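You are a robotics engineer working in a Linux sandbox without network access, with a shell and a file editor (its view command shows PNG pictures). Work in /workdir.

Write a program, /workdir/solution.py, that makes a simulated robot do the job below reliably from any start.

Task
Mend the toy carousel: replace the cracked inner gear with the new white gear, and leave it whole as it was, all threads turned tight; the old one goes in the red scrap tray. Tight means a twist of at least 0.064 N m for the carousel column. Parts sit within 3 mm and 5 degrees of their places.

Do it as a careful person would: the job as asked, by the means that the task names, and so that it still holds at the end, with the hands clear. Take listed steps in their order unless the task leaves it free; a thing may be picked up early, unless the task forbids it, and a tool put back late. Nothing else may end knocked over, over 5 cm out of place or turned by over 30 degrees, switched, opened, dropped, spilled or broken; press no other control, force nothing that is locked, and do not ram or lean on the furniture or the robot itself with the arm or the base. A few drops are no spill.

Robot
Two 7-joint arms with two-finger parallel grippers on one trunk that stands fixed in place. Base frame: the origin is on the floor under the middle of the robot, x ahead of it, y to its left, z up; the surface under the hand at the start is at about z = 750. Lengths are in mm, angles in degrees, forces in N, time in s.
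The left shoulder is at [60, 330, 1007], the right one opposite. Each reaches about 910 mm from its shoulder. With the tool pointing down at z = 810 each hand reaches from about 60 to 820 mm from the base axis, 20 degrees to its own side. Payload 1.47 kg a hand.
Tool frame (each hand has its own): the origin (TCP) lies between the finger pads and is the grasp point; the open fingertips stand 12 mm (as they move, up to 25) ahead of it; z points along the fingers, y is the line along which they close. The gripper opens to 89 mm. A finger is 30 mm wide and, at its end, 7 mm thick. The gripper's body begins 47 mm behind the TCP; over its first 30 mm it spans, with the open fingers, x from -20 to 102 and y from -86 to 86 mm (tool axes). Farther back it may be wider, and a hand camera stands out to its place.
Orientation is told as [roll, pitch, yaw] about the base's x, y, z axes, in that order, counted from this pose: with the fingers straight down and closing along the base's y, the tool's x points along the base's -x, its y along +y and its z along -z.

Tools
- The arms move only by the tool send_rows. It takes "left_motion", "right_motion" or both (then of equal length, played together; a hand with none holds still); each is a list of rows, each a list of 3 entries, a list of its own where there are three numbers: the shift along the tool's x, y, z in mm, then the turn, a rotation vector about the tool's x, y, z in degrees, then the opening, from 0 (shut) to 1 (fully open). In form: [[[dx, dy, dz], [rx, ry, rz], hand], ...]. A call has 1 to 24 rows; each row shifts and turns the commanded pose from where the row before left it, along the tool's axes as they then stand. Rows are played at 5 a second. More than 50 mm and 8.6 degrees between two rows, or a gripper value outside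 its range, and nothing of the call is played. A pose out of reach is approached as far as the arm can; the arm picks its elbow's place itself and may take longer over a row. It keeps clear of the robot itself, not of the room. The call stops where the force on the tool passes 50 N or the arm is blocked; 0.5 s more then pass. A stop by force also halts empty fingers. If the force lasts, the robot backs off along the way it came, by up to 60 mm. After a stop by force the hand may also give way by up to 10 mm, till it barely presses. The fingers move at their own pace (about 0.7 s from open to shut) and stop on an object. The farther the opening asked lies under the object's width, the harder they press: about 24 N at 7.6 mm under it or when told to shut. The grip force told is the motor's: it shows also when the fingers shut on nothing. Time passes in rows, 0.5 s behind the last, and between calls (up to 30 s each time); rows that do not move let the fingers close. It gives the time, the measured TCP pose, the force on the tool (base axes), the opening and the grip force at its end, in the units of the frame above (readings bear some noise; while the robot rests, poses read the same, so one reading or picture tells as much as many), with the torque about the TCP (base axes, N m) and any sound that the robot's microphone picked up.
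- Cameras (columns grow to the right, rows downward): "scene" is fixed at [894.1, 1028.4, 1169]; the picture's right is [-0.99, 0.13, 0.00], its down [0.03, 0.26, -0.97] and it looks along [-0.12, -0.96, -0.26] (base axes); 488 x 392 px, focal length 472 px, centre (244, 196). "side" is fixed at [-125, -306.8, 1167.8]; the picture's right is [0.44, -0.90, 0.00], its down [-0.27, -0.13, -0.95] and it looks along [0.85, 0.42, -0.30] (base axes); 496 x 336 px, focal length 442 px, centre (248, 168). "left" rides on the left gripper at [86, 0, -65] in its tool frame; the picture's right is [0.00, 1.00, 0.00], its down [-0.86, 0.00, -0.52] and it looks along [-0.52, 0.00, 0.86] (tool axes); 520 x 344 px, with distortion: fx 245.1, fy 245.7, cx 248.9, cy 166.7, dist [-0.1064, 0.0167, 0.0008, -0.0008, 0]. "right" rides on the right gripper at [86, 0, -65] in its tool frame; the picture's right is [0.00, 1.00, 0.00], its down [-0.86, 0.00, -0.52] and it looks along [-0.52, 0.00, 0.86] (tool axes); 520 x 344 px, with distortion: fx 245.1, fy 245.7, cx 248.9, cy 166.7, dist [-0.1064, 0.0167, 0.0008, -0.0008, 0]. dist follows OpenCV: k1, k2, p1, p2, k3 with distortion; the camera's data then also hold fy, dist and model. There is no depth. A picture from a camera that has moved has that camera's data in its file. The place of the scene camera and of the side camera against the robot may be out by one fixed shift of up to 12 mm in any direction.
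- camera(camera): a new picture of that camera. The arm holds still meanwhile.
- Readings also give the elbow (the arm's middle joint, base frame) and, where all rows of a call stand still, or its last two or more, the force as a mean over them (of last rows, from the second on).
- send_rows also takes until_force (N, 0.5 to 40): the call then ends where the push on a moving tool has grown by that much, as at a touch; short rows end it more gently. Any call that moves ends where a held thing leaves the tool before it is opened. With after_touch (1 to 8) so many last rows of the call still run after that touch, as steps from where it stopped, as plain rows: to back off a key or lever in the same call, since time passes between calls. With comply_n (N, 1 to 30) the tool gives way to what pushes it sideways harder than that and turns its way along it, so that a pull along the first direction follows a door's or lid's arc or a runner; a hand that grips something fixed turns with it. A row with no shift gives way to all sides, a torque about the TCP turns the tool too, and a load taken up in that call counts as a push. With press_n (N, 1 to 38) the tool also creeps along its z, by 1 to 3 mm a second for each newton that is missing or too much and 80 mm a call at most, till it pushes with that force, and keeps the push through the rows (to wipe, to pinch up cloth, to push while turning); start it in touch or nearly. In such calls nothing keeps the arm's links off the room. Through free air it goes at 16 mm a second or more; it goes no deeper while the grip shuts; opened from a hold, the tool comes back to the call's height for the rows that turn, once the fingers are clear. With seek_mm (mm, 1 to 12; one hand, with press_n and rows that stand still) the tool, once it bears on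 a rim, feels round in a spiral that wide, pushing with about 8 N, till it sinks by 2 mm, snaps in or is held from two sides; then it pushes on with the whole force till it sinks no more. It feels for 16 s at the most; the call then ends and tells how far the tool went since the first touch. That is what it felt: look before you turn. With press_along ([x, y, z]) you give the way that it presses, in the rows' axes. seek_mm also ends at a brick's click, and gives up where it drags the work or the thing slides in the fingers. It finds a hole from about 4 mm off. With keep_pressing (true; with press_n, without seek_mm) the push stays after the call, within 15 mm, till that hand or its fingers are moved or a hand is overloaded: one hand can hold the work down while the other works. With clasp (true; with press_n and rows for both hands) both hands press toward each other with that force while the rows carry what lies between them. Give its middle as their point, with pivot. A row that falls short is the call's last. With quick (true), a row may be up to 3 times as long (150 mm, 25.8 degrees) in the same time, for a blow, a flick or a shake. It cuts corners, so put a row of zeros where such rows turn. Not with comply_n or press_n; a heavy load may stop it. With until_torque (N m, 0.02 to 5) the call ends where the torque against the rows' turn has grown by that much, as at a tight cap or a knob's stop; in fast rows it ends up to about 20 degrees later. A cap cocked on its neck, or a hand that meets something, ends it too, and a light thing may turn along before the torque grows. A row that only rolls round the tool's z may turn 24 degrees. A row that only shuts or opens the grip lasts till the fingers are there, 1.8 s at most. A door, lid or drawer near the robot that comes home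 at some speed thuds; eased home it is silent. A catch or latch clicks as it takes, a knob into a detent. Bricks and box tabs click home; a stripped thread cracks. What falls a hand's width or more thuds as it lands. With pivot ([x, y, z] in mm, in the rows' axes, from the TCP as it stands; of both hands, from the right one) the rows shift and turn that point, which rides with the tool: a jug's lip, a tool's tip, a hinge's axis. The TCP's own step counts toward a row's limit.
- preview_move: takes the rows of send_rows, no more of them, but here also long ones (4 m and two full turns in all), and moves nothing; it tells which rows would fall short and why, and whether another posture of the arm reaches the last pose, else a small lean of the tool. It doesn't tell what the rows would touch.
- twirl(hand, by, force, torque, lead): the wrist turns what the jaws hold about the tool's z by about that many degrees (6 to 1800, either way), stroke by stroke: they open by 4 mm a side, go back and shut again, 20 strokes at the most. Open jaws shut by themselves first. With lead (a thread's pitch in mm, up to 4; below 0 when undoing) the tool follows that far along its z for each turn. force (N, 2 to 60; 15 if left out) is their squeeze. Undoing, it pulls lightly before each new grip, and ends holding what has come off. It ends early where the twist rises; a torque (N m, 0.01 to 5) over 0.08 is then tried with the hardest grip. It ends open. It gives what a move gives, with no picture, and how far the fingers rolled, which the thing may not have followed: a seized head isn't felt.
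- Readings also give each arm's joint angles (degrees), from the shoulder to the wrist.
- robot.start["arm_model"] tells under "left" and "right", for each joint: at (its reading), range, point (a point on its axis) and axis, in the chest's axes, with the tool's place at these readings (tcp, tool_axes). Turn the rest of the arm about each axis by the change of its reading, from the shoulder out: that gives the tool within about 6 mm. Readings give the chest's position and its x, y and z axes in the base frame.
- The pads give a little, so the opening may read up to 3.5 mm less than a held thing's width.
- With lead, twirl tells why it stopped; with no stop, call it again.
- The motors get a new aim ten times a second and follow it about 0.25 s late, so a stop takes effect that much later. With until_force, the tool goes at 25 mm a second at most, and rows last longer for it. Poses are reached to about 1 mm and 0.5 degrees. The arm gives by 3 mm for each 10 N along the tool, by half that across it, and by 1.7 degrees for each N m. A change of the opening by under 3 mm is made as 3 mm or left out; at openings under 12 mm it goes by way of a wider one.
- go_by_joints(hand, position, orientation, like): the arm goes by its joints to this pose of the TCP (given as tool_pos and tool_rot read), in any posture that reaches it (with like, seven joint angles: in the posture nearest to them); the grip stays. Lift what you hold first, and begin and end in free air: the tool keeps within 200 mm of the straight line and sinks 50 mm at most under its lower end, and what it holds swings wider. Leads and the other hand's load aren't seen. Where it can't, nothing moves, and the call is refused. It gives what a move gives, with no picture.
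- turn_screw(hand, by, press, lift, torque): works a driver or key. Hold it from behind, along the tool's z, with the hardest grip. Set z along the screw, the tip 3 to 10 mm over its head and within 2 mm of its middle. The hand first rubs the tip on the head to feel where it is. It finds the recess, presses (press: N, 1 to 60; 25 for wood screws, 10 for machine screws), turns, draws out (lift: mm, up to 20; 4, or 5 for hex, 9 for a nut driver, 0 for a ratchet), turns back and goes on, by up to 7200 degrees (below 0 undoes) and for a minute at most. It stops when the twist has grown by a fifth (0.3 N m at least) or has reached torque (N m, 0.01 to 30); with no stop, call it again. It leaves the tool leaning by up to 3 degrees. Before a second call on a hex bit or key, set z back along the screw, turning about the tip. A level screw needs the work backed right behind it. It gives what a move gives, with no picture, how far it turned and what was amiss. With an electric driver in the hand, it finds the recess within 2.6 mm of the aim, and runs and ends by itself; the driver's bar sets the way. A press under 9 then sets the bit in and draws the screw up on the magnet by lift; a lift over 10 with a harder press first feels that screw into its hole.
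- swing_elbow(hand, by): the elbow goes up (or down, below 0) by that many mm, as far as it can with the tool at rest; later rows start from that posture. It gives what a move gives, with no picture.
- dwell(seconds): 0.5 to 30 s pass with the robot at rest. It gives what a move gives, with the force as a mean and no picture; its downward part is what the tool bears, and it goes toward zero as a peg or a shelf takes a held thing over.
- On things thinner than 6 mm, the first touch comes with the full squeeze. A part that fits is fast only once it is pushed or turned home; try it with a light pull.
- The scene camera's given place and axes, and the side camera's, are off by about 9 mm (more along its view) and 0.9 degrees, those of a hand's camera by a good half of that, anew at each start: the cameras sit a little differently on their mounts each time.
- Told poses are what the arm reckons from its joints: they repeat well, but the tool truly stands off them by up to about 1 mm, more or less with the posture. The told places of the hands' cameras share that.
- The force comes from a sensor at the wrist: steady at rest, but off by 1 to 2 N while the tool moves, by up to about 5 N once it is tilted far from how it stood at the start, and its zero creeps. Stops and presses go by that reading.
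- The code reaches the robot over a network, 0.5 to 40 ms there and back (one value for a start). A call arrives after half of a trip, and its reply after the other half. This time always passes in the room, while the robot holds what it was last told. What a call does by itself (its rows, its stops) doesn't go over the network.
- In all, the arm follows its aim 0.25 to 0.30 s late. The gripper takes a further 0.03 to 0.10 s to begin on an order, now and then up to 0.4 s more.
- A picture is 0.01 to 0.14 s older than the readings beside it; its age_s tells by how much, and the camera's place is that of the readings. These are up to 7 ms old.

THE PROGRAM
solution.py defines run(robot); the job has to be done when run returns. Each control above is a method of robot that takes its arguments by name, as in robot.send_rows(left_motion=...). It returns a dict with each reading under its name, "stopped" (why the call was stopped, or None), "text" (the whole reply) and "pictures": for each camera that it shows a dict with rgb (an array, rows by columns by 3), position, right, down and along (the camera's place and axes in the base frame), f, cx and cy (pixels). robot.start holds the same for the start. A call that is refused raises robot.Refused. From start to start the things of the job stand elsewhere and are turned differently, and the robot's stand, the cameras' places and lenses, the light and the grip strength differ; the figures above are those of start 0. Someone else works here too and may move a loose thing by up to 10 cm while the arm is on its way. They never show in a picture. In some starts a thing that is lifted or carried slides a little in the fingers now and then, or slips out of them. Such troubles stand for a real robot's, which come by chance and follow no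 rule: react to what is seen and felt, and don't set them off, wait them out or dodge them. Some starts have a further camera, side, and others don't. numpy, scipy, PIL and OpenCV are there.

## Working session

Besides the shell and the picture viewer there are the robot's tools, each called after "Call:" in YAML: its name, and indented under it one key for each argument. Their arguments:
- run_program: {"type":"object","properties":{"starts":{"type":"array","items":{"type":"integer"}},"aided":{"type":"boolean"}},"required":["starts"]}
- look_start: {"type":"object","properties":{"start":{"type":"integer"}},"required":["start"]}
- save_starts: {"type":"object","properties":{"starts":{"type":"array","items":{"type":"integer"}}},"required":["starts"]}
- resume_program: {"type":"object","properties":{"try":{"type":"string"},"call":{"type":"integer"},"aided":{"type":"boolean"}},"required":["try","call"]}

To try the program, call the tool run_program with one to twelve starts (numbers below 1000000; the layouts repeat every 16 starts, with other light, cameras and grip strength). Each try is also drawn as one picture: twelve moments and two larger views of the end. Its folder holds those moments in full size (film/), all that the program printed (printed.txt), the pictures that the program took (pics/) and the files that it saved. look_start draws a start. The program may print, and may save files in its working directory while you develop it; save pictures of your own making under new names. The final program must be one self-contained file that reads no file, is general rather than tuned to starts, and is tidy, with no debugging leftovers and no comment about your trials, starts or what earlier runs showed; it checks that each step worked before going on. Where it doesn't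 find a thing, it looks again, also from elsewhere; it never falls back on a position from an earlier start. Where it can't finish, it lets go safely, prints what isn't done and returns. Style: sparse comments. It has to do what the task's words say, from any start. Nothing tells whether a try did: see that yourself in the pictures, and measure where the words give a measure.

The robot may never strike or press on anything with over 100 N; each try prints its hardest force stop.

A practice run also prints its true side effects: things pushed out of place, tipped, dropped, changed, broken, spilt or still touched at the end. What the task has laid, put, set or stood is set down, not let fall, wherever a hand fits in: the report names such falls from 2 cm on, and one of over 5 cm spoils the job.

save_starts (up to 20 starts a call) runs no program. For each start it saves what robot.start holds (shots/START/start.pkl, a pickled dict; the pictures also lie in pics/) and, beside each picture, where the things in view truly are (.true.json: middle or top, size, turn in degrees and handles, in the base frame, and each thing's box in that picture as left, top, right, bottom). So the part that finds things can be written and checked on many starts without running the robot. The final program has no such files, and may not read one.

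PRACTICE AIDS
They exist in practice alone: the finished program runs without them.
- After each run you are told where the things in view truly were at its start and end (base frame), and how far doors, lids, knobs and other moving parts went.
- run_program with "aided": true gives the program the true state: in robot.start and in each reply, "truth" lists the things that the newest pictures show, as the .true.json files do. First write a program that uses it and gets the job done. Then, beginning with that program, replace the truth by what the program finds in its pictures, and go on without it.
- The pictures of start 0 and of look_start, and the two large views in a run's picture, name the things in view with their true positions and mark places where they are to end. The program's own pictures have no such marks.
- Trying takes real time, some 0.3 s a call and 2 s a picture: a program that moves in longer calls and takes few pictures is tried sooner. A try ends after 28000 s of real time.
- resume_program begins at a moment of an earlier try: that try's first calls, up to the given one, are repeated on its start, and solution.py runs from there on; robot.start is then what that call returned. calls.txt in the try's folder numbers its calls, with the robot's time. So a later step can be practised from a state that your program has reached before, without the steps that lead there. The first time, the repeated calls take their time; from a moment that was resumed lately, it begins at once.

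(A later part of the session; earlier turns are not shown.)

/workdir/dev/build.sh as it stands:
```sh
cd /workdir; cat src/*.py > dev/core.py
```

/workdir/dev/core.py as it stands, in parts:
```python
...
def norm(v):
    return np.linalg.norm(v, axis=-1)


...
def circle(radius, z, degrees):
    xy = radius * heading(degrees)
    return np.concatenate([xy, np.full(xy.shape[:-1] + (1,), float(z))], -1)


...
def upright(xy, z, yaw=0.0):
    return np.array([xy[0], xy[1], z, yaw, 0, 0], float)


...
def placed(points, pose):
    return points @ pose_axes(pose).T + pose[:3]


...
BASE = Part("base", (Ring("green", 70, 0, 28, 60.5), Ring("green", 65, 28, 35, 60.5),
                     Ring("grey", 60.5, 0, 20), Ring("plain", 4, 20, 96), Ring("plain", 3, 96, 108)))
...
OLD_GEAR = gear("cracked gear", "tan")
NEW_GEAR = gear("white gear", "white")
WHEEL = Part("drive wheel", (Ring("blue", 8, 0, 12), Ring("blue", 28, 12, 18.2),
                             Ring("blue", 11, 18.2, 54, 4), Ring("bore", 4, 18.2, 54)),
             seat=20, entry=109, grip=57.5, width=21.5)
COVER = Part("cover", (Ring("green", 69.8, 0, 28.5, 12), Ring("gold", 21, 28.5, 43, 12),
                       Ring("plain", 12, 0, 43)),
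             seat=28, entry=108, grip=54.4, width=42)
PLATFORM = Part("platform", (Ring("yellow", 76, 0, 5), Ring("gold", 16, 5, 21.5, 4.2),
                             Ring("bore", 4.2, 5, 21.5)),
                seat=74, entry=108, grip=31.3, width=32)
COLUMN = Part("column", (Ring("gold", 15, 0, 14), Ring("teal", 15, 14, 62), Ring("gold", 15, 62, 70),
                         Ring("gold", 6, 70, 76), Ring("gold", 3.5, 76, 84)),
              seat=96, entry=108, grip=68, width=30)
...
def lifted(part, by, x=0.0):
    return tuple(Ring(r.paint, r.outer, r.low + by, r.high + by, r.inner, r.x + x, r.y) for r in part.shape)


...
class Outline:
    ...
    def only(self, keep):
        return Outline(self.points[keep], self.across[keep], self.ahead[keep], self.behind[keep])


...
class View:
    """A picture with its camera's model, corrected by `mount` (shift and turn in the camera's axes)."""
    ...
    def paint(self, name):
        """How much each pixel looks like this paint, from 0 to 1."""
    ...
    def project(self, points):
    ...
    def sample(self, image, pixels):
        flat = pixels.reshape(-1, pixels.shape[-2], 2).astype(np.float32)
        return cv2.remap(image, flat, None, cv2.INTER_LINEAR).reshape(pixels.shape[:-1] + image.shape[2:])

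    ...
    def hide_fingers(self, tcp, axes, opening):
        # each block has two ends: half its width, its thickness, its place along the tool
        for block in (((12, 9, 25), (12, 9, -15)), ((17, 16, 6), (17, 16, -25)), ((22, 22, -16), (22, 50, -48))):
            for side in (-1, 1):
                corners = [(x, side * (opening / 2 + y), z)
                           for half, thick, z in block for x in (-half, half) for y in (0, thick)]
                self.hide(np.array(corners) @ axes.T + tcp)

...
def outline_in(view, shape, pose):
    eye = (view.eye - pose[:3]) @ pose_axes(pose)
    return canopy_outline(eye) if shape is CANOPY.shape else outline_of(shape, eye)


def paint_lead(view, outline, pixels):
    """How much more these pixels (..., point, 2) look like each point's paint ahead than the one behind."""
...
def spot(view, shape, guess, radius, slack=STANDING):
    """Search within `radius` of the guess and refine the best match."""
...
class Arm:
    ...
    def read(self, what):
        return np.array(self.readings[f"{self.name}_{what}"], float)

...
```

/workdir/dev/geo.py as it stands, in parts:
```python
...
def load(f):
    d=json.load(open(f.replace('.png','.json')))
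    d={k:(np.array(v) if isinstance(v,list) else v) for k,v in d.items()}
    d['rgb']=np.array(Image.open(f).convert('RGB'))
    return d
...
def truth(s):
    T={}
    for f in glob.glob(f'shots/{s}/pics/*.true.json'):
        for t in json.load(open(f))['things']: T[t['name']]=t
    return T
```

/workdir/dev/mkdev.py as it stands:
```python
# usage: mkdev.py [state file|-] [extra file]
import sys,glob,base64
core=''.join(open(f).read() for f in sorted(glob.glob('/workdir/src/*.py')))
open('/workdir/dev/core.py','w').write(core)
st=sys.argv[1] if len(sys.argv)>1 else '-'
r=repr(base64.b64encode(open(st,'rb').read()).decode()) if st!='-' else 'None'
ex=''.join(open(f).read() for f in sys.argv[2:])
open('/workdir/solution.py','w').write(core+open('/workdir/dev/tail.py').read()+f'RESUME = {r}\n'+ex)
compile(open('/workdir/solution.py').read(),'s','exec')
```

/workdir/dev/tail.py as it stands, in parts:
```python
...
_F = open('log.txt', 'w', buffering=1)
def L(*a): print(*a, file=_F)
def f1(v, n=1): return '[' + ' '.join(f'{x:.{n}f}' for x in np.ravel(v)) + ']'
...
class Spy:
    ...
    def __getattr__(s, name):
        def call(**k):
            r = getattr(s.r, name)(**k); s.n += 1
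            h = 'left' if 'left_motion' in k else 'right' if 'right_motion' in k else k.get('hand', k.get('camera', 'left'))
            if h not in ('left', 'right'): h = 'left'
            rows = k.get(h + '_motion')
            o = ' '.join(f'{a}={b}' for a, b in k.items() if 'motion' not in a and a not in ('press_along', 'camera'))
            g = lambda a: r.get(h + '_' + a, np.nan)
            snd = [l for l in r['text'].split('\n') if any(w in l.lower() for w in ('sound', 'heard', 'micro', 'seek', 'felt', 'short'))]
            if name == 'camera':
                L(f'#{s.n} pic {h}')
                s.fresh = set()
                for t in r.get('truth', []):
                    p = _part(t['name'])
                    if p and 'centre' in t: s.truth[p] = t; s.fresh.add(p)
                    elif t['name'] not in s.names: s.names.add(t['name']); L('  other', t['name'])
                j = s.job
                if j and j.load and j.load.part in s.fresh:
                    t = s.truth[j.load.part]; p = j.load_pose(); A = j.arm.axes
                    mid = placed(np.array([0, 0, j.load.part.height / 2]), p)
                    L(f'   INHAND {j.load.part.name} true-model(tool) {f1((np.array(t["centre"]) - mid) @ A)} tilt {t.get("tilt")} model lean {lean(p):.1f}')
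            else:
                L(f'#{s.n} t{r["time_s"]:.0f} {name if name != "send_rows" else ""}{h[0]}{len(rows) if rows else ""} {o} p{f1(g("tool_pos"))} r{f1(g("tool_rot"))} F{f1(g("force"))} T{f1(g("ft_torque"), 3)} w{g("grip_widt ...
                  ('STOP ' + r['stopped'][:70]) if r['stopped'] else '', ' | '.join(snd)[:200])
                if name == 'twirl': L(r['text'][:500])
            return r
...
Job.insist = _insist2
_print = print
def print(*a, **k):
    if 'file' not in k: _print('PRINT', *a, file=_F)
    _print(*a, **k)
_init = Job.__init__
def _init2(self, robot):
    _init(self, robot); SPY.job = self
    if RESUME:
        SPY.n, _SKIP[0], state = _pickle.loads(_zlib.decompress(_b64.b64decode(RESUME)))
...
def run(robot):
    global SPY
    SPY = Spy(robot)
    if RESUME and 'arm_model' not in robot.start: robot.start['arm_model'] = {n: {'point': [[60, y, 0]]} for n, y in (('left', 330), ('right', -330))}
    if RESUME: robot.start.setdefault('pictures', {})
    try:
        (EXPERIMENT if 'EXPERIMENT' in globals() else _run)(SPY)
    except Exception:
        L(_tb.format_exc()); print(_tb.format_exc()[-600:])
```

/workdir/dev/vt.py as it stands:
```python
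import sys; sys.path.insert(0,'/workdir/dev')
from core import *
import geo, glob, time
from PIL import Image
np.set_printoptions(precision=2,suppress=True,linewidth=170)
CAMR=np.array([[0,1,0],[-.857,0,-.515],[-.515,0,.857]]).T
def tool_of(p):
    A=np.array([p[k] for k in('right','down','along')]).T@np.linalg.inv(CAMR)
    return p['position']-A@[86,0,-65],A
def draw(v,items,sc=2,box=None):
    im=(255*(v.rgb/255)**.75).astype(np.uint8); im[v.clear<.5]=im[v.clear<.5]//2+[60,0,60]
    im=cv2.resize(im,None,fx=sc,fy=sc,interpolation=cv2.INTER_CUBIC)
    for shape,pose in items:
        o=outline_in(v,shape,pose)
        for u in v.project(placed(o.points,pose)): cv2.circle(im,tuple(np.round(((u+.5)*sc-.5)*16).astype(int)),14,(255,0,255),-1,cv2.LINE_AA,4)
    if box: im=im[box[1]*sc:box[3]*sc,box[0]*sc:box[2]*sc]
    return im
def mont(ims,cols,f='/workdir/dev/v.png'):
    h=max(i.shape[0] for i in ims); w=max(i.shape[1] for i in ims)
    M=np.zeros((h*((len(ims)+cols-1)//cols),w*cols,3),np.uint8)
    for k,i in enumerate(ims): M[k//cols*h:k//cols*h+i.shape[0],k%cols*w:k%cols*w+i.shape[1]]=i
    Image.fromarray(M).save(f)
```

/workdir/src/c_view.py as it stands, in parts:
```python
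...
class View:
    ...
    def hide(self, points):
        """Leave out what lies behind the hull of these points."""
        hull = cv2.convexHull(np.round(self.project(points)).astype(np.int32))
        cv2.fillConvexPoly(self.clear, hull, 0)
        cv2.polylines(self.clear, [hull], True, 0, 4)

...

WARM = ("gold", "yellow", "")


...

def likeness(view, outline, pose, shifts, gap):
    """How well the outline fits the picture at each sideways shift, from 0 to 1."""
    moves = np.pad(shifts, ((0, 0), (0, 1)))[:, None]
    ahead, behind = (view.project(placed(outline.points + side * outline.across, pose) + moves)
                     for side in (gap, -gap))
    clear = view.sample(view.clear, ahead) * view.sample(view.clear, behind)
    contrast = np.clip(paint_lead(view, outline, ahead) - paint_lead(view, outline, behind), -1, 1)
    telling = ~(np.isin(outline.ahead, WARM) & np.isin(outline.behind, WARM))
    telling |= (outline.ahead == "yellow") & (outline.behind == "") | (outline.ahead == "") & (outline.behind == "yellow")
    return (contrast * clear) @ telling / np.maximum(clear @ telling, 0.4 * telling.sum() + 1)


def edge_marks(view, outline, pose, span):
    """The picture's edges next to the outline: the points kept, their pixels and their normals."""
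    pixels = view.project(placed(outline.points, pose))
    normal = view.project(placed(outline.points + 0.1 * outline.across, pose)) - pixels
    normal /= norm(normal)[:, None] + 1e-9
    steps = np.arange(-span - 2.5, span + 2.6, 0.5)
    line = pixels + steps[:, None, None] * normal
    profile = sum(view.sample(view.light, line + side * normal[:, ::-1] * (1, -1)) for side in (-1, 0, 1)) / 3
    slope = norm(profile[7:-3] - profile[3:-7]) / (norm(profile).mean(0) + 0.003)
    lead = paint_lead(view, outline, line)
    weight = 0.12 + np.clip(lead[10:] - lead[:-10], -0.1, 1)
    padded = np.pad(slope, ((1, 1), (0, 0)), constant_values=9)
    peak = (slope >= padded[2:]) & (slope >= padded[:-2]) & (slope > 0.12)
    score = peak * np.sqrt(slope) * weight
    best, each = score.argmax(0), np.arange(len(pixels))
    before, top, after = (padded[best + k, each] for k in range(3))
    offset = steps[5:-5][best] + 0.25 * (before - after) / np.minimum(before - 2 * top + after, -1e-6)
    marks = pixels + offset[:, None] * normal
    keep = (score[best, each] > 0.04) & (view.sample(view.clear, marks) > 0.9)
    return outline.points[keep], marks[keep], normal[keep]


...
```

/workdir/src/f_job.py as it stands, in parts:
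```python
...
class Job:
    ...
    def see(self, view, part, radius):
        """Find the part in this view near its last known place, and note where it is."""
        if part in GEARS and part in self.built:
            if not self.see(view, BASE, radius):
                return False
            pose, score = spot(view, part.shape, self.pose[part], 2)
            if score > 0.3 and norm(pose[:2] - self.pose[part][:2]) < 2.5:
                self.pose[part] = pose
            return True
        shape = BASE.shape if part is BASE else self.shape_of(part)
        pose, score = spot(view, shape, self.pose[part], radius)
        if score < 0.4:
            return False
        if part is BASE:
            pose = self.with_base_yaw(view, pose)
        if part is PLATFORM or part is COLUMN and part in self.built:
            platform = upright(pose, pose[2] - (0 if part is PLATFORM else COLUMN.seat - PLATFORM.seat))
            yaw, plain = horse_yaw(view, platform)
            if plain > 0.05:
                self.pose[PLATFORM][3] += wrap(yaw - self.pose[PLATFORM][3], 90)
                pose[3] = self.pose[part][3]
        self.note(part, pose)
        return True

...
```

```bash
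cd /workdir; ls runs/016_start1 | head -20; sed -n 1,150p runs/016_start1/log.txt | cut -c1-190 | grep -v "^#.*F\[.*w88" | head -130
```

```text
calls.txt
film
film.png
log.txt
pics
printed.txt
solution.py
state_32.bin
state_56.bin
> find_carousel
> stow left
> stow right
#8 pic left
  other scrap tray
     spot plain r24 [481.8 375.4 909.1 17.1 0.5 -0.0] score 0.98 0.1s
> calibrate left
#11 pic left
  other artificial plant
  other plush flower
     spot plain r120 [481.4 375.9 908.8 17.1 0.4 0.0] score 0.99 0.3s
#14 pic left
     spot plain r24 [486.0 373.2 909.8 17.2 0.2 -0.2] score 0.98 0.1s
#17 pic left
     spot plain r24 [476.7 375.4 907.8 17.1 0.2 0.2] score 0.97 0.1s
#20 pic left
  other striped plush pig
  other drive stick
  other remote control
     spot plain r24 [481.5 367.8 907.5 17.0 -0.2 -0.0] score 0.97 0.1s
#25 pic left
     spot plain r24 [481.3 375.0 909.0 17.1 0.4 -0.0] score 0.97 0.1s
#28 pic left
     spot plain r24 [475.1 373.3 907.5 17.0 0.2 0.1] score 0.91 0.1s
#32 pic left
     spot plain r24 [481.5 374.2 907.7 17.0 0.1 -0.1] score 0.95 0.1s
=== remove canopy at call 32
> grasp canopy
> hover canopy
#33 t49 l1  p[475.4 373.7 1027.3] r[-0.2 -0.1 -174.4] F[0.0 -0.4 -0.4] T[0.050 0.000 -0.010] w43.2 f0.1  
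#34 t50 l1  p[478.9 370.5 1026.9] r[-0.2 -0.2 -174.4] F[-0.3 0.3 -0.2] T[-0.050 -0.060 0.000] w43.2 f0.2  
#35 t50 l1  p[478.9 370.6 1027.2] r[-0.2 -0.1 -174.4] F[-0.4 0.4 -0.2] T[-0.060 -0.070 0.000] w43.2 f0.1  
#36 pic left
     spot plain r24 [478.9 371.3 908.0 17.7 0.0 0.0] score 0.95 0.1s
   see canopy True [478.9 371.3 908.0 17.7] moved 0.2 ERR [-0.1 1.3] true [479.0, 370.0, 941.0] yaw -72.0 tilt 0
#37 t52 l1  p[478.7 371.1 1027.0] r[0.3 0.1 -174.4] F[0.1 0.1 -0.2] T[-0.020 0.010 -0.010] w43.2 f0.1  
#38 t54 l10 until_force=4 p[478.7 371.4 976.9] r[0.3 0.0 -174.4] F[-0.3 0.1 -0.1] T[-0.010 -0.050 0.000] w43.2 f0.0  
#39 t55 l1  p[478.7 371.4 977.2] r[0.3 0.0 -174.4] F[-0.3 0.1 -0.1] T[-0.030 -0.050 0.000] w43.2 f0.0  
#40 pic left
  other plush puppy
     spot plain r8 [478.9 371.1 908.0 17.7 0.0 0.0] score 0.86 0.1s
   see canopy True [478.9 371.1 908.0 17.7] moved 0.2 ERR [-0.1 1.1] true [479.0, 370.0, 941.0] yaw -72.0 tilt 0
#41 t56 l1  p[478.8 371.3 977.2] r[-0.2 -0.1 -174.4] F[-0.3 -0.3 -0.2] T[0.030 -0.060 0.000] w43.2 f0.0  
#42 t57 l1  p[478.8 371.2 977.3] r[-0.1 -0.1 -174.4] F[-0.4 -0.9 0.0] T[0.000 -0.080 0.000] w22.5 f20.0  
#43 t58 l1  p[478.8 371.2 977.3] r[-0.1 -0.1 -174.4] F[-0.4 -0.9 0.0] T[-0.020 -0.080 0.000] w22.5 f20.4  
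#44 pic left
   INHAND canopy true-model(tool) [0.0 0.3 -0.5] tilt 1 model lean 0.0
#45 t59 l3  p[478.7 371.5 1008.1] r[-0.2 -0.1 -174.4] F[0.1 -0.1 -1.3] T[0.020 0.010 0.010] w22.5 f19.9  
> set_down
#46 t62 l10  p[703.6 194.9 1007.9] r[-0.3 0.2 168.4] F[0.3 0.3 -0.6] T[-0.050 0.010 0.000] w22.5 f19.8  
#47 t64 l7  p[703.3 195.1 841.3] r[0.0 0.3 167.9] F[0.3 0.0 -0.3] T[-0.010 0.030 0.000] w22.5 f20.1  
#48 t65 l1  p[702.9 195.1 840.9] r[0.0 0.2 167.9] F[-0.2 -0.4 -0.9] T[0.060 -0.040 0.000] w22.5 f19.8  
#49 pic left
  other radio car
  other rear wheels
  other front wheels
   INHAND canopy true-model(tool) [-0.2 0.1 3.1] tilt 0 model lean 0.3
#50 t67 l10 until_force=3 p[703.7 195.0 822.5] r[-0.1 0.2 167.9] F[-0.1 0.1 0.8] T[0.010 0.050 0.000] w22.5 f20.5 STOP stopped in row 9 (left hand): the force on the tool changed by as much 
#51 t68 l4 until_force=3 p[703.7 194.8 822.5] r[0.0 0.0 168.3] F[0.2 -0.1 0.5] T[-0.050 -0.040 -0.020] w22.5 f20.0 STOP stopped in row 3 (left hand): the force on the tool changed by as much
#52 t70 l1  p[703.6 194.8 822.4] r[0.0 0.0 168.3] F[0.1 -0.1 -0.2] T[0.020 0.010 0.000] w40.8 f0.1  
#53 t70 l1  p[703.2 194.6 847.6] r[0.0 0.1 168.3] F[-0.1 0.0 -0.2] T[0.000 -0.030 -0.010] w40.8 f0.1  
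#54 t71 l1  p[703.7 195.4 872.8] r[0.0 -0.1 168.3] F[0.1 -0.9 -0.2] T[0.130 0.000 0.000] w40.8 f0.1  
#55 t72 l1  p[703.4 195.2 872.3] r[0.0 -0.2 168.3] F[-0.1 0.1 0.0] T[-0.010 -0.020 0.000] w40.8 f0.0  
#56 pic left
     spot plain r24 [703.5 195.7 749.3 -0.1 0.0 0.0] score 0.98 0.1s
   see canopy True [703.5 195.7 749.3 -0.1] moved 1.0 ERR [-0.5 0.7] true [704.0, 195.0, 782.0] yaw -90.0 tilt 0
=== remove column at call 56
> grasp column
> hover column
#57 t74 l3  p[703.8 194.6 962.9] r[0.0 -0.2 168.3] F[0.0 -0.3 -0.6] T[0.030 0.000 0.010] w50.1 f0.0  
#58 t76 l7  p[478.9 372.6 963.4] r[0.1 0.0 -174.5] F[-0.2 0.4 -0.5] T[-0.030 -0.040 0.000] w50.1 f0.0  
#59 t78 l1  p[479.4 371.5 964.5] r[-0.1 -0.1 -174.5] F[-0.8 -0.2 -0.3] T[0.030 -0.120 -0.010] w50.1 f0.0  
#60 pic left
     spot gold r24 [478.5 371.1 845.8 17.7 0.0 0.0] score 0.33 0.1s
   see column False [478.9 371.1 845.9 17.7] moved 0.0 ERR [-0.1 1.1] true [479.0, 370.0, 888.0] yaw -72.0 tilt 0
> search column
#61 t79 l5  p[480.1 372.2 1150.3] r[-0.1 -0.1 -174.5] F[-0.1 0.0 -0.9] T[-0.010 -0.020 0.010] w50.1 f0.0  
#62 t81 l5  p[478.2 371.3 1150.8] r[-0.1 30.9 -174.5] F[-1.3 1.4 -1.1] T[-0.200 -0.250 -0.100] w50.1 f0.0  
#63 t82 l1  p[478.1 371.3 1151.3] r[-0.1 30.9 -174.5] F[-1.4 1.4 -1.0] T[-0.200 -0.270 -0.090] w50.1 f0.2  
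#64 pic left
     spot gold r170 [479.1 371.7 845.7 17.7 0.0 0.0] score 0.31 1.0s
   see column False [478.9 371.1 845.9 17.7] moved 0.0 ERR [-0.1 1.1] true [479.0, 370.0, 888.0] yaw -72.0 tilt 0
#65 t84 l6  p[439.2 148.2 1150.7] r[-0.1 30.6 154.4] F[-0.8 1.3 -0.1] T[-0.160 -0.130 -0.040] w50.1 f0.0  
#66 t85 l1  p[439.3 148.5 1150.7] r[0.0 30.7 154.5] F[-1.1 1.0 -0.4] T[-0.150 -0.180 -0.020] w50.1 f0.0  
#67 pic left
     spot gold r300 [771.2 160.2 845.9 17.7 0.0 0.0] score 0.34 2.2s
   see column False [478.9 371.1 845.9 17.7] moved 0.0 ERR [-0.1 1.1] true [479.0, 370.0, 888.0] yaw -72.0 tilt 0
#68 t91 l10  p[398.2 580.3 1149.9] r[-0.1 31.0 -143.3] F[-0.4 1.3 -1.1] T[-0.160 -0.140 -0.070] w50.1 f0.1  
#69 t92 l1  p[397.9 581.2 1149.9] r[0.0 31.0 -143.3] F[-0.6 1.2 -0.9] T[-0.160 -0.140 -0.070] w50.1 f0.0  
#70 pic left
     spot gold r300 [479.4 370.3 845.8 17.7 0.0 0.0] score 0.62 2.5s
   see column True [479.4 370.3 845.8 17.7] moved 1.0 ERR [0.4 0.3] true [479.0, 370.0, 888.0] yaw -72.0 tilt 0
#71 t97 l7  p[479.4 370.1 963.9] r[-0.1 -0.2 -174.7] F[-0.3 -0.2 0.0] T[0.030 -0.050 -0.010] w50.1 f0.0  
#72 t98 l1  p[479.4 370.2 963.9] r[0.0 -0.2 -174.6] F[-0.3 -0.2 -0.4] T[0.030 -0.050 -0.010] w50.1 f0.1  
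#73 pic left
     spot gold r24 [478.3 371.5 845.7 17.7 0.0 0.0] score 0.34 0.1s
   see column False [479.4 370.3 845.8 17.7] moved 0.0 ERR [0.4 0.3] true [479.0, 370.0, 888.0] yaw -72.0 tilt 0
> search column
#74 t100 l5  p[478.7 370.2 1150.2] r[0.1 0.0 -174.6] F[-0.4 -0.4 -0.3] T[0.060 -0.070 0.010] w50.1 f0.0  
#75 t101 l5  p[478.0 370.9 1150.3] r[0.1 31.0 -174.5] F[-0.6 1.4 -0.6] T[-0.190 -0.140 -0.090] w50.1 f0.1  
#76 t102 l1  p[478.2 370.7 1150.3] r[0.1 31.0 -174.6] F[-0.7 1.3 -0.7] T[-0.190 -0.160 -0.080] w50.1 f0.1  
#77 pic left
     spot gold r170 [479.0 371.4 845.7 17.7 0.0 0.0] score 0.28 0.9s
   see column False [479.4 370.3 845.8 17.7] moved 0.0 ERR [0.4 0.3] true [479.0, 370.0, 888.0] yaw -72.0 tilt 0
#78 t105 l6  p[439.1 148.1 1150.6] r[-0.1 31.3 154.5] F[-0.9 1.0 -0.3] T[-0.120 -0.130 -0.020] w50.1 f0.2  
#79 t105 l1  p[439.1 148.5 1150.6] r[0.0 31.3 154.6] F[-1.2 0.9 -0.2] T[-0.120 -0.180 -0.010] w50.1 f0.0  
#80 pic left
     spot gold r300 [479.1 371.6 845.5 17.7 0.0 0.0] score 0.26 2.2s
   see column False [479.4 370.3 845.8 17.7] moved 0.0 ERR [0.4 0.3] true [479.0, 370.0, 888.0] yaw -72.0 tilt 0
#81 t111 l10  p[397.6 579.4 1150.0] r[0.1 31.0 -143.5] F[-0.4 1.0 -1.2] T[-0.120 -0.140 -0.040] w50.1 f0.0  
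#82 t112 l1  p[397.3 580.6 1150.1] r[0.1 31.0 -143.5] F[-0.6 1.0 -1.8] T[-0.090 -0.200 -0.050] w50.1 f0.1  
#83 pic left
     spot gold r300 [479.1 370.1 845.6 17.7 0.0 0.0] score 0.61 2.5s
   see column True [479.1 370.1 845.6 17.7] moved 0.3 ERR [0.1 0.1] true [479.0, 370.0, 888.0] yaw -72.0 tilt 0
#84 t117 l7  p[479.5 370.1 963.5] r[-0.3 -0.2 -174.4] F[0.0 -0.2 -0.3] T[0.020 0.000 0.000] w50.1 f0.1  
#85 t118 l1  p[479.2 370.3 963.2] r[-0.2 -0.1 -174.3] F[0.2 -0.2 -0.2] T[0.030 0.030 0.000] w50.1 f0.0  
#86 pic left
     spot gold r24 [478.3 371.2 845.8 17.7 0.0 0.0] score 0.33 0.1s
   see column False [479.1 370.1 845.6 17.7] moved 0.0 ERR [0.1 0.1] true [479.0, 370.0, 888.0] yaw -72.0 tilt 0
> search column
#87 t119 l5  p[478.5 370.8 1149.1] r[-0.2 -0.1 -174.3] F[-0.2 -0.4 -0.8] T[0.060 -0.050 0.000] w50.1 f0.0  
#88 t121 l5  p[478.1 370.8 1150.5] r[0.2 31.0 -174.6] F[-1.0 1.1 -1.3] T[-0.150 -0.220 -0.070] w50.1 f0.0  
#89 t122 l1  p[478.1 370.9 1151.0] r[0.2 31.1 -174.6] F[-0.7 1.4 -0.5] T[-0.210 -0.130 -0.080] w50.1 f0.1  
#90 pic left
     spot gold r170 [479.1 371.5 845.4 17.7 0.0 0.0] score 0.31 1.0s
   see column False [479.1 370.1 845.6 17.7] moved 0.0 ERR [0.1 0.1] true [479.0, 370.0, 888.0] yaw -72.0 tilt 0
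```

```bash
cd /workdir; ls runs/016_start1/pics | head -40 | tr '\n' ' '; cat >> dev/vt.py <<'EOF'
import pickle,zlib
def state(run,n=None):
    f=sorted(glob.glob(f'/workdir/runs/{run}/state_*.bin'),key=lambda f:int(f.split('_')[-1][:-4]))
    f=f[-1] if n is None else f'/workdir/runs/{run}/state_{n}.bin'
    return pickle.loads(zlib.decompress(open(f,'rb').read()))[2]
def view(run,n,opening=None):
    f=glob.glob(f'/workdir/runs/{run}/pics/{n:03d}_*.png')[0]; p=geo.load(f); a=state(run)[1]['right' in f.split('/')[-1]]
    v=View(p,a['mount'],a['gains'])
    if opening is not None: v.hide_fingers(*tool_of(p),opening)
    return v
EOF
grep -n "pic left" runs/016_start1/log.txt | wc -l; grep -A12 "> regrip" runs/016_start1/log.txt | cut -c1-170 | head -40
```

```text
000_left.json 000_left.png 000_right.json 000_right.png 000_scene.json 000_scene.png 000_side.json 000_side.png 010_left.json 010_left.png 014_left.json 014_left.png 017_left.json 017_left.png 021_left.json 021_left.png 025_left.json 025_left.png 031_left.json 031_left.png 034_left.json 034_left.png 039_left.json 039_left.png 044_left.json 044_left.png 049_left.json 049_left.png 053_left.json 053_left.png 059_left.json 059_left.png 067_left.json 067_left.png 072_left.json 072_left.png 077_left.json 077_left.png 081_left.json 081_left.png 119
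```

```bash
cd /workdir; head -12 runs/016_start1/calls.txt | cut -c1-150; sed -n 55,60p runs/016_start1/calls.txt | cut -c1-100; python - <<'EOF'
s=open('dev/vt.py').read()
s=s.replace('''f=glob.glob(f'/workdir/runs/{run}/pics/{n:03d}_*.png')[0]; p=geo.load(f)''','''f=picfile(run,n); p=geo.load(f)''')
s+='''
import re
def picfile(run,n):
    ns=[int(m) for m in re.findall(r'^#(\\d+) pic',open(f'/workdir/runs/{run}/log.txt').read(),re.M)]
    fs=sorted((f for f in glob.glob(f'/workdir/runs/{run}/pics/*.png') if '/000_' not in f),key=lambda f:int(f.split('/')[-1].split('_')[0]))
    return fs[len(fs)-len(ns)+ns.index(n)]
def paints(v,names,sc=1):
    return [cv2.resize(np.dstack([(255*v.paint(n)).astype(np.uint8)]*3),None,fx=sc,fy=sc) for n in names]
'''
open('dev/vt.py','w').write(s)
EOF
grep -n "> regrip\|no longer" runs/016_start1/log.txt; grep -B8 "no longer" runs/016_start1/log.txt | cut -c1-150
cat > /tmp/a.py <<'EOF'
import sys; sys.path.insert(0,'/workdir/dev')
from vt import *
sh=COLUMN.shape+lifted(PLATFORM,-22)
ims=[]
for n in (60,64):
    v=view('016_start1',n,50); p,s=spot(v,sh,upright((479,371),846),8)
    o=outline_in(v,sh,p)
    for pair in sorted(set(zip(o.ahead,o.behind))):
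        k=(o.ahead==pair[0])&(o.behind==pair[1]); oo=o.only(k)
        a,b=(v.project(placed(oo.points+sd*oo.across,p)) for sd in (1.2,-1.2))
        print(n,pair,k.sum(),(v.sample(v.clear,a)>.5).sum(),np.round(np.mean((paint_lead(v,oo,a)-paint_lead(v,oo,b))[v.sample(v.clear,a)>.5]),2))
    ims+=[draw(v,[(sh,p)],1)]+paints(v,['yellow','gold'])
mont(ims,3)
EOF
python /tmp/a.py
```

```text
1 3.6 s send_rows
2 8.1 s send_rows
3 8.9 s send_rows
4 14.2 s send_rows
5 15.6 s send_rows
6 17.3 s send_rows
7 18.1 s send_rows
8 18.1 s camera
9 19.6 s send_rows
10 20.3 s send_rows
11 20.3 s camera
12 22.4 s send_rows
55 72.0 s send_rows
56 72.0 s camera
57 74.2 s send_rows
58 76.2 s send_rows
59 77.8 s send_rows
60 77.8 s camera
245:PRINT the column is no longer between the fingers; trying again
     spot gold r24 [478.4 371.2 845.7 17.7 0.0 0.0] score 0.40 0.1s
   see column True [478.4 371.2 845.7 17.7] moved 1.8 ERR [-0.6 1.2] true [479.0, 370.0, 888.0] yaw -72.0 tilt 0
#142 t197 l1  p[478.5 371.1 963.1] r[0.0 -0.1 -174.6] F[-0.6 -0.2 -0.3] T[0.030 -0.080 0.010] w50.1 f0.1  
#143 t199 l10 until_force=4 p[478.7 371.2 913.6] r[0.0 -0.2 -174.6] F[-0.2 -0.2 -0.3] T[0.020 -0.020 0.000] w50.1 f0.0  
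#144 t200 l1  p[478.8 371.1 913.8] r[0.0 -0.1 -174.6] F[-0.1 -0.2 -0.1] T[0.020 -0.010 0.010] w50.1 f0.0  
#145 pic left
     spot gold r8 [478.4 371.2 846.0 17.7 0.0 0.0] score 0.30 0.0s
   see column False [478.4 371.2 845.7 17.7] moved 0.0 ERR [-0.6 1.2] true [479.0, 370.0, 888.0] yaw -72.0 tilt 0
PRINT the column is no longer between the fingers; trying again
60 ('', 'gold') 21 21 0.0
60 ('', 'yellow') 103 103 0.28
60 ('gold', 'teal') 16 16 1.15
60 ('gold', 'yellow') 9 9 0.12
60 ('teal', 'gold') 14 14 1.27
60 ('teal', 'yellow') 17 17 0.37
60 ('yellow', '') 1 1 0.42
60 ('yellow', 'gold') 51 51 0.2
60 ('yellow', 'teal') 24 24 -0.45
64 ('', 'yellow') 133 133 0.18
64 ('gold', 'yellow') 21 21 -0.36
64 ('teal', 'gold') 8 8 -0.28
64 ('yellow', 'gold') 86 86 -0.38
```

View /workdir/dev/v.png

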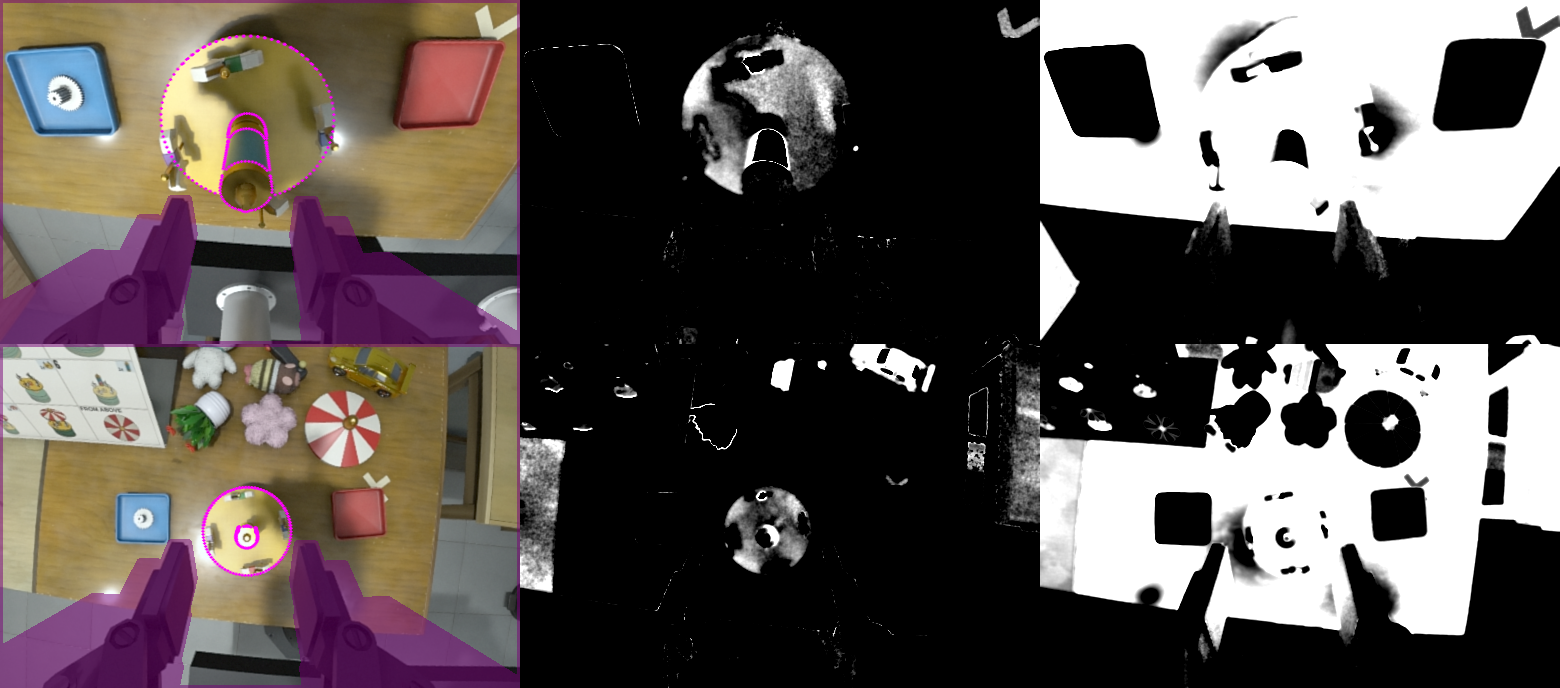

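```bash
cd /workdir; cat dev/t3.py | head -60; ls dev/s1 | wc -l; ls dev/s1 | head -5
```

```text
from vt import *
import pickle,os
for s in sorted(map(int,os.listdir('shots'))):
    st=pickle.load(open(f'shots/{s}/start.pkl','rb')); c=np.array(geo.truth(s)['carousel base']['centre'][:2]); t=time.time(); o=[]
    for n,p in st['pictures'].items():
        xy,sc=find_canopy([View(p)]); o.append(f'{n} {norm(xy-c):.0f} {sc:.2f}')
    print(s,o,round(time.time()-t,1))
164
002_003_left.json
002_003_left.png
002_005_left.json
002_005_left.png
002_008_left.json
```

```bash
cd /workdir; cat dev/t2.py; cat dev/t1.py | head -50
```

```text
from vt import *
K=np.array([2.07,1.98,1.43,-0.21,0.33,-0.53]); G=np.array([1.03,1,1.03])
def V(n,w):
    p=geo.load(f'dev/s1/{n}_left.png'); v=View(p,K,G); v.tcp,v.A=tool_of(p); v.hide_fingers(v.tcp,v.A,w); return v
c=(479,370); ims=[]
for n,w,part,xy,z in [('012_221',30,NEW_GEAR,(476,582),754),('012_226',14,NEW_GEAR,None,0),('012_230',14,NEW_GEAR,None,0),('012_236',30,NEW_GEAR,(496,338),770),
 ('011_167',30,OLD_GEAR,(496,338),770),('011_169',30,OLD_GEAR,(496,338),770),('012_240',38,WHEEL,(331,470),750),('012_249',21,WHEEL,None,0),('012_256',38,WHEEL,c,770),('012_256',38,BASE,c,750),
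 ('012_260',58,COVER,(349,54),750),('008_119',42,COVER,None,0),('012_278',48,PLATFORM,(365,200),750),('012_287',32,PLATFORM,None,0),('012_293',48,PLATFORM,c,824),
 ('012_297',46,COLUMN,(329,568),750),('012_302',30,COLUMN,None,0),('012_306',30,COLUMN,None,0),('004_034',89,COLUMN,c,846),('003_014',23,CANOPY,None,0)]:
    v=V(n,w); t=time.time()
    if xy is None:
        g=upright(v.tcp,v.tcp[2]-part.grip); pose,s=spot(v,part.shape,g,5,LOOSE)
    else:
        g=upright(xy,z); pose,s=spot(v,part.shape,g,60)
    print(n,part.name,pose-g,round(float(s),2),round(time.time()-t,2))
    ims.append(draw(v,[(part.shape,pose)],2,(130,30,370,290)))
mont(ims,5)
import sys; sys.path.insert(0,'dev')
from geo import *
rows=[]
for s in range(16):
    a=top(load(f'shots/{s}/pics/000_left.png'),(550,100),750,750,3.75)
    b=top(load(f'shots/{s}/pics/000_right.png'),(550,100),750,750,3.75)
    m=np.where((a.max(2)>45)[...,None],a,b).copy()
    for sy in (330,-330):
        q=(int((850-sy)/3.75),int((1300-60)/3.75))
        cv2.circle(m,q,4,(0,255,0),-1); cv2.circle(m,q,int(750/3.75),(0,255,0),1)
    c=truth(s)['carousel base']['centre']
    cv2.circle(m,(int((850-c[1])/3.75),int((1300-c[0])/3.75)),int(80/3.75),(255,0,255),1)
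    cv2.putText(m,str(s),(5,20),0,.6,(255,255,0),2)
    rows.append(m[40:360])
Image.fromarray(np.vstack([np.hstack(rows[i:i+4]) for i in range(0,16,4)])).save('dev/v.png')
```

```bash
cd /workdir; python - <<'EOF'
p='src/c_view.py'; s=open(p).read()
a=s.index('def likeness'); b=s.index('def edge_marks')
s=s[:a]+'''def likeness(view, outline, pose, shifts, gap):
    """How well the outline fits the picture's paints and edges at each sideways shift, from 0 to 1."""
    moves = np.pad(shifts, ((0, 0), (0, 1)))[:, None]
    pixels = [view.project(placed(outline.points + side * gap * outline.across, pose) + moves)
              for side in (3, 1, -1, -3)]
    ahead, behind = pixels[1:3]
    colours = np.stack([view.sample(view.rgb, each) for each in pixels])
    steps = norm(np.diff(colours, axis=0)) / (norm(colours[1:3]).mean(0) + 20)
    edge = np.clip((steps[1] - (steps[0] + steps[2]) / 2) / 0.08, -1, 1)
    for side, names in ((ahead, outline.ahead), (behind, outline.behind)):
        for name in set(names) - {"", "bore", "grey"}:
            edge[:, names == name] *= view.sample(view.paint(KIN.get(name, name)), side[:, names == name])
    contrast = np.clip(paint_lead(view, outline, ahead) - paint_lead(view, outline, behind), -1, 1)
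    telling = ~(np.isin(outline.ahead, WARM) & np.isin(outline.behind, WARM))
    match = np.where(telling, (contrast + edge) / 2, edge)
    clear = view.sample(view.clear, ahead) * view.sample(view.clear, behind)
    return (match * clear).sum(1) / np.maximum(clear.sum(1), 0.4 * len(telling) + 1)


'''+s[b:]
s=s.replace('WARM = ("gold", "yellow", "")','WARM = ("gold", "yellow", "")\nKIN = {"yellow": "gold"}')
open(p,'w').write(s)
EOF
sh dev/build.sh; python dev/t2.py; cat > /tmp/a.py <<'EOF'
import sys; sys.path.insert(0,'/workdir/dev')
from vt import *
sh=COLUMN.shape+lifted(PLATFORM,-22)
for n in (60,64,67,70,145):
    v=view('016_start1',n,50); p,s=spot(v,sh,upright((479,371),846),8); print(n,p,s)
    if n in(64,67,70):
        v.hide(np.vstack([circle(85,z,np.arange(0,360,10.))+(479,371,0) for z in (750,930)]))
        for part in (COLUMN,PLATFORM,COVER,WHEEL,NEW_GEAR,OLD_GEAR,BASE):
            t=time.time(); p,s=spot(v,part.shape,upright((600,300),750),300); print('   ',part.name,p[:2],round(s,2),round(time.time()-t,1),end=';')
        print()
EOF
python /tmp/a.py
```

```text
012_221 white gear [-1.03  0.67  0.03  0.    0.    0.  ] 0.91 0.29
012_226 white gear [ 5.83  1.89  7.01  0.   -1.99  6.37] 0.74 0.05
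012_230 white gear [ 2.8  -5.58  6.69  0.    5.15  2.24] 0.41 0.05
012_236 white gear [0.87 0.87 0.1  0.   0.   0.  ] 0.67 0.26
011_167 cracked gear [-0.12  0.64 -0.11  0.    0.    0.  ] 0.84 0.25
011_169 cracked gear [0.37 0.29 0.15 0.   0.   0.  ] 0.68 0.25
012_240 drive wheel [-0.19  0.49  0.03  0.    0.    0.  ] 0.87 0.23
012_249 drive wheel [ 3.41 -0.14  4.24  0.    0.12  3.01] 0.87 0.05
012_256 drive wheel [0.22 0.49 0.1  0.   0.   0.  ] 0.7 0.2
012_256 base [ 0.19  0.39 -1.24  0.    0.    0.  ] 0.46 0.33
012_260 cover [-0.6   1.01 -1.02  0.    0.    0.  ] 0.73 0.3
008_119 cover [-0.19  0.07  0.25  0.   -0.52  0.44] 0.76 0.09
012_278 platform [ 0.03  0.95 -0.25  0.    0.    0.  ] 0.86 0.3
012_287 platform [-0.07 -0.42  0.38  0.    0.11 -0.04] 0.66 0.05
012_293 platform [ 0.18  0.44 -0.3   0.    0.    0.  ] 0.7 0.28
012_297 column [ 0.7   1.15 -0.2   0.    0.    0.  ] 0.65 0.33
012_302 column [ 0.31 -0.07 -3.64  0.    0.04 -0.  ] 0.83 0.07
012_306 column [-0.09  0.09 -3.63  0.   -0.21  0.1 ] 0.85 0.06
004_034 column [ 0.21  0.99 -0.22  0.    0.    0.  ] 0.38 0.29
003_014 canopy [ 0.08 -0.1  -0.29 17.36 -0.24  0.27] 0.88 0.06
60 [478.48 371.09 845.81   0.     0.     0.  ] 0.6980601
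64 [479.05 371.72 845.81   0.     0.     0.  ] 0.5671013
    column [568.55 286.43] 0.27 3.9;    platform [888.74 161.96] 0.3 5.4;    cover [410.69 540.59] 0.12 5.5;    drive wheel [495.85 614.01] 0.3 3.4;    white gear [475.02 586.57] 0.98 3.6;    cracked gear [882.69 190.67] 0.46 3.8;    base [878.82 215.7 ] 0.09 4.7;
67 [479.17 371.46 845.73   0.     0.     0.  ] 0.36459756
    column [497.15  76.79] 0.53 4.1;    platform [552.33 331.93] 0.26 4.7;    cover [652.96 281.37] 0.09 5.1;    drive wheel [502.82 615.16] 0.21 3.4;    white gear [304.33  -8.03] 0.47 3.8;    cracked gear [869.91 157.34] 0.54 3.9;    base [860.96 127.46] 0.1 5.4;
70 [479.42 370.33 845.88   0.     0.     0.  ] 0.6744107
    column [411.82 564.  ] 0.39 3.7;    platform [855.68 151.99] 0.32 4.5;    cover [661.15 430.75] 0.11 4.7;    drive wheel [454.32 553.65] 0.3 3.1;    white gear [475.86 583.28] 0.97 3.3;    cracked gear [813.39 362.94] 0.42 3.4;    base [652.55 205.48] 0.08 4.9;
145 [478.41 371.23 846.01   0.     0.     0.  ] 0.5453599
```

```bash
cd /workdir; sed -i 's/        if score < 0.4:/        if score < 0.3:/' src/f_job.py; python - <<'EOF'
p='dev/tail.py'; s=open(p).read()
s=s.replace('''    if 'file' not in k: _print('PRINT', *a, file=_F)
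''','''    if 'file' not in k:
        _print('PRINT', *a, file=_F)
        if 'again' in str(a[0]):
            _COUNT[0] += 1
            if _COUNT[0] > MAXMIS: raise SystemError('dev limit: ' + a[0])
''')
s=s.replace("_print = print\n","_print = print\n_COUNT = [0]\nMAXMIS = 2\n")
s=s.replace("L(_tb.format_exc()); print(_tb.format_exc()[-600:])","L(_tb.format_exc()); _print(_tb.format_exc()[-300:])")
s=s.replace('''                j = s.job
''','''                j = s.job
                _T.write(repr((s.n, {p.name: s.truth[p] for p in s.fresh}, r.get(h + '_grip_width'), j.load.part.name if j and j.load else None)) + '\\n')
''')
s=s.replace("def L(*a)","_T = open('truth.txt', 'w', buffering=1)\ndef L(*a)")
open(p,'w').write(s)
EOF
python dev/mkdev.py
```

```text
(no output)
```

Call:
run_program:
  starts: [1,2,4]
  aided: true

```text
start 1: the program ran to its end; ended at 513 s after 445 calls; force stops 0; side effects: none; picture: runs/017_start1/film.png
truly, at the start (base frame, mm): carousel base middle [479.0, 370.0, 804.0], turned -72.0 degrees; white gear middle [476.0, 582.0, 766.0], turned -85.0 degrees; carousel cover middle [479.0, 370.0, 799.0], turned -72.0 degrees; horse platform middle [479.0, 370.0, 855.0], turned -72.0 degrees; striped canopy middle [479.0, 370.0, 941.0], turned -72.0 degrees; carousel column middle [479.0, 370.0, 888.0], turned -72.0 degrees; scrap tray top [532.0, 147.0, 754.0], turned -79.0 degrees; red scrap tray middle [532.0, 147.0, 759.0], turned -79.0 degrees; blue spares dish middle [476.0, 582.0, 759.0], turned -85.0 degrees
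truly, at the end (base frame, mm): carousel base middle [477.0, 374.0, 804.0], turned -76.0 degrees; white gear middle [486.0, 338.0, 782.0], turned 172.0 degrees; blue drive wheel middle [477.0, 374.0, 797.0], turned -61.0 degrees; carousel cover middle [421.0, 784.0, 771.0], turned -25.0 degrees; horse platform middle [382.0, 51.0, 781.0], turned -85.0 degrees; striped canopy middle [703.0, 195.0, 782.0], turned -90.0 degrees; carousel column middle [543.0, 707.0, 792.0], turned 140.0 degrees; cracked inner gear middle [534.0, 147.0, 766.0], turned -25.0 degrees; scrap tray top [532.0, 147.0, 754.0], turned -79.0 degrees; blue spares dish middle [476.0, 582.0, 759.0], turned -85.0 degrees
truly, parts that move: drive stick turns from 0 (shut) to 25 (open) degrees: -0 at the start, -0 to -0 on the way, -0 at the end; rear wheels turns from 0 (shut) to 360 (open) degrees: 0 at the start, 0 to 0 on the way, 0 at the end; front wheels turns from 0 (shut) to 360 (open) degrees: 0 at the start, 0 to 0 on the way, 0 at the end
the carousel is not where it was; trying again
the white gear did not go onto its seat; trying again
File "solution.py", line 966, in search
    for z in [last[2]] + [self.table] * (target not in self.built and last[2] > self.table + 2):
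                         ~~~~~~~~~~~~~^~~~~~~~~~~~~~~~~~~~~~~~~~~~~~~~~~~~~~~~~~~~~~~~~~~~~~~~~
TypeError: can't multiply sequence by non-int of type 'numpy.bool'

start 2: the program ran to its end; ended at 546 s after 468 calls; force stops 0; side effects: carousel deck is still touched; picture: runs/017_start2/film.png
truly, at the start (base frame, mm): carousel base middle [656.0, 107.0, 804.0], turned -131.0 degrees; white gear middle [874.0, 251.0, 766.0], turned -107.0 degrees; carousel cover middle [656.0, 107.0, 799.0], turned -131.0 degrees; horse platform middle [656.0, 107.0, 855.0], turned -131.0 degrees; striped canopy middle [656.0, 107.0, 941.0], turned -131.0 degrees; carousel column middle [656.0, 107.0, 888.0], turned -131.0 degrees; scrap tray top [608.0, -82.0, 754.0], turned -143.0 degrees; red scrap tray middle [608.0, -82.0, 759.0], turned -143.0 degrees
truly, at the end (base frame, mm): carousel base middle [655.0, 103.0, 804.0], turned -130.0 degrees; blue drive wheel middle [655.0, 102.0, 797.0], turned -126.0 degrees; carousel cover middle [655.0, 102.0, 799.0], turned -130.0 degrees; horse platform middle [611.0, 93.0, 898.0], turned -128.0 degrees; striped canopy middle [825.0, 401.0, 782.0], turned -105.0 degrees; carousel column middle [512.0, -13.0, 792.0], turned 35.0 degrees; cracked inner gear middle [608.0, -83.0, 766.0], turned 140.0 degrees; scrap tray top [608.0, -82.0, 754.0], turned -143.0 degrees; red scrap tray middle [608.0, -82.0, 759.0], turned -143.0 degrees; plush flower middle [844.0, -64.0, 768.0]; blue spares dish middle [874.0, 251.0, 759.0], turned -107.0 degrees; artificial plant middle [931.0, 36.0, 781.0], turned -174.0 degrees; striped plush pig middle [907.0, -131.0, 776.0]; drive stick middle [889.0, -188.0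, 787.0], turned to -0.0 degrees (shut 0.0, open 25.0); remote control middle [933.0, -184.0, 761.0], turned 179.0 degrees
truly, parts that move: drive stick turns from 0 (shut) to 25 (open) degrees: -0 at the start, -0 to -0 on the way, -0 at the end; rear wheels turns from 0 (shut) to 360 (open) degrees: 0 at the start, 0 to 0 on the way, 0 at the end; front wheels turns from 0 (shut) to 360 (open) degrees: 0 at the start, 0 to 0 on the way, 0 at the end
the platform slipped out of the fingers; trying again
the carousel is not where it was; trying again
 trying again")
    ~~~~~^^^^^^^^^^^^^^^^^^^^^^^^^^^
  File "solution.py", line 1498, in print
    if _COUNT[0] > MAXMIS: raise SystemError('dev limit: ' + a[0])
                           ^^^^^^^^^^^^^^^^^^^^^^^^^^^^^^^^^^^^^^^
SystemError: dev limit: the carousel is not where it was; trying again

start 4: the program ran to its end; ended at 82 s after 56 calls; force stops 0; side effects: none; picture: runs/017_start4/film.png
truly, at the start (base frame, mm): carousel base middle [642.0, -142.0, 804.0], turned -139.0 degrees; white gear middle [819.0, 165.0, 766.0], turned -159.0 degrees; carousel cover middle [642.0, -142.0, 799.0], turned -139.0 degrees; horse platform middle [642.0, -142.0, 855.0], turned -139.0 degrees; striped canopy middle [642.0, -142.0, 941.0], turned -139.0 degrees; carousel column middle [642.0, -142.0, 888.0], turned -139.0 degrees; scrap tray top [485.0, -232.0, 754.0], turned -125.0 degrees; red scrap tray middle [485.0, -232.0, 759.0], turned -125.0 degrees
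truly, at the end (base frame, mm): carousel base middle [642.0, -142.0, 804.0], turned -139.0 degrees; white gear middle [819.0, 165.0, 766.0], turned -159.0 degrees; carousel cover middle [642.0, -142.0, 799.0], turned -139.0 degrees; horse platform middle [642.0, -142.0, 855.0], turned -139.0 degrees; striped canopy middle [642.0, -142.0, 941.0], turned -139.0 degrees; carousel column middle [642.0, -142.0, 888.0], turned -139.0 degrees; scrap tray top [485.0, -232.0, 754.0], turned -125.0 degrees; red scrap tray middle [485.0, -232.0, 759.0], turned -125.0 degrees; plush flower middle [773.0, -205.0, 768.0]; artificial plant middle [861.0, -105.0, 781.0], turned -174.0 degrees; striped plush pig middle [836.0, -272.0, 776.0]; drive stick middle [819.0, -329.0, 787.0], turned to -0.0 degrees (shut 0.0, open 25.0); remote control middle [863.0, -326.0, 761.0], turned 179.0 degrees; blue spares dish middle [819.0, 165.0, 759.0], turned -159.0 degrees; radio car middle [738.0, -450.0, 777.0], turned 27.0 degrees; light button middle [899.0, -308.0, 764.0], slid to -0.0 (shut 0.0, open 3.0)
truly, parts that move: rear wheels turns from 0 (shut) to 360 (open) degrees: 0 at the start, 0 to 0 on the way, 0 at the end; drive stick turns from 0 (shut) to 25 (open) degrees: -0 at the start, -0 to -0 on the way, -0 at the end; front wheels turns from 0 (shut) to 360 (open) degrees: 0 at the start, 0 to 0 on the way, 0 at the end; light button slides from 0 (shut) to 3 (open) mm: -0 at the start, -0 to -0 on the way, -0 at the end
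Not finished: the hand did not get where it was sent (out of reach)
```

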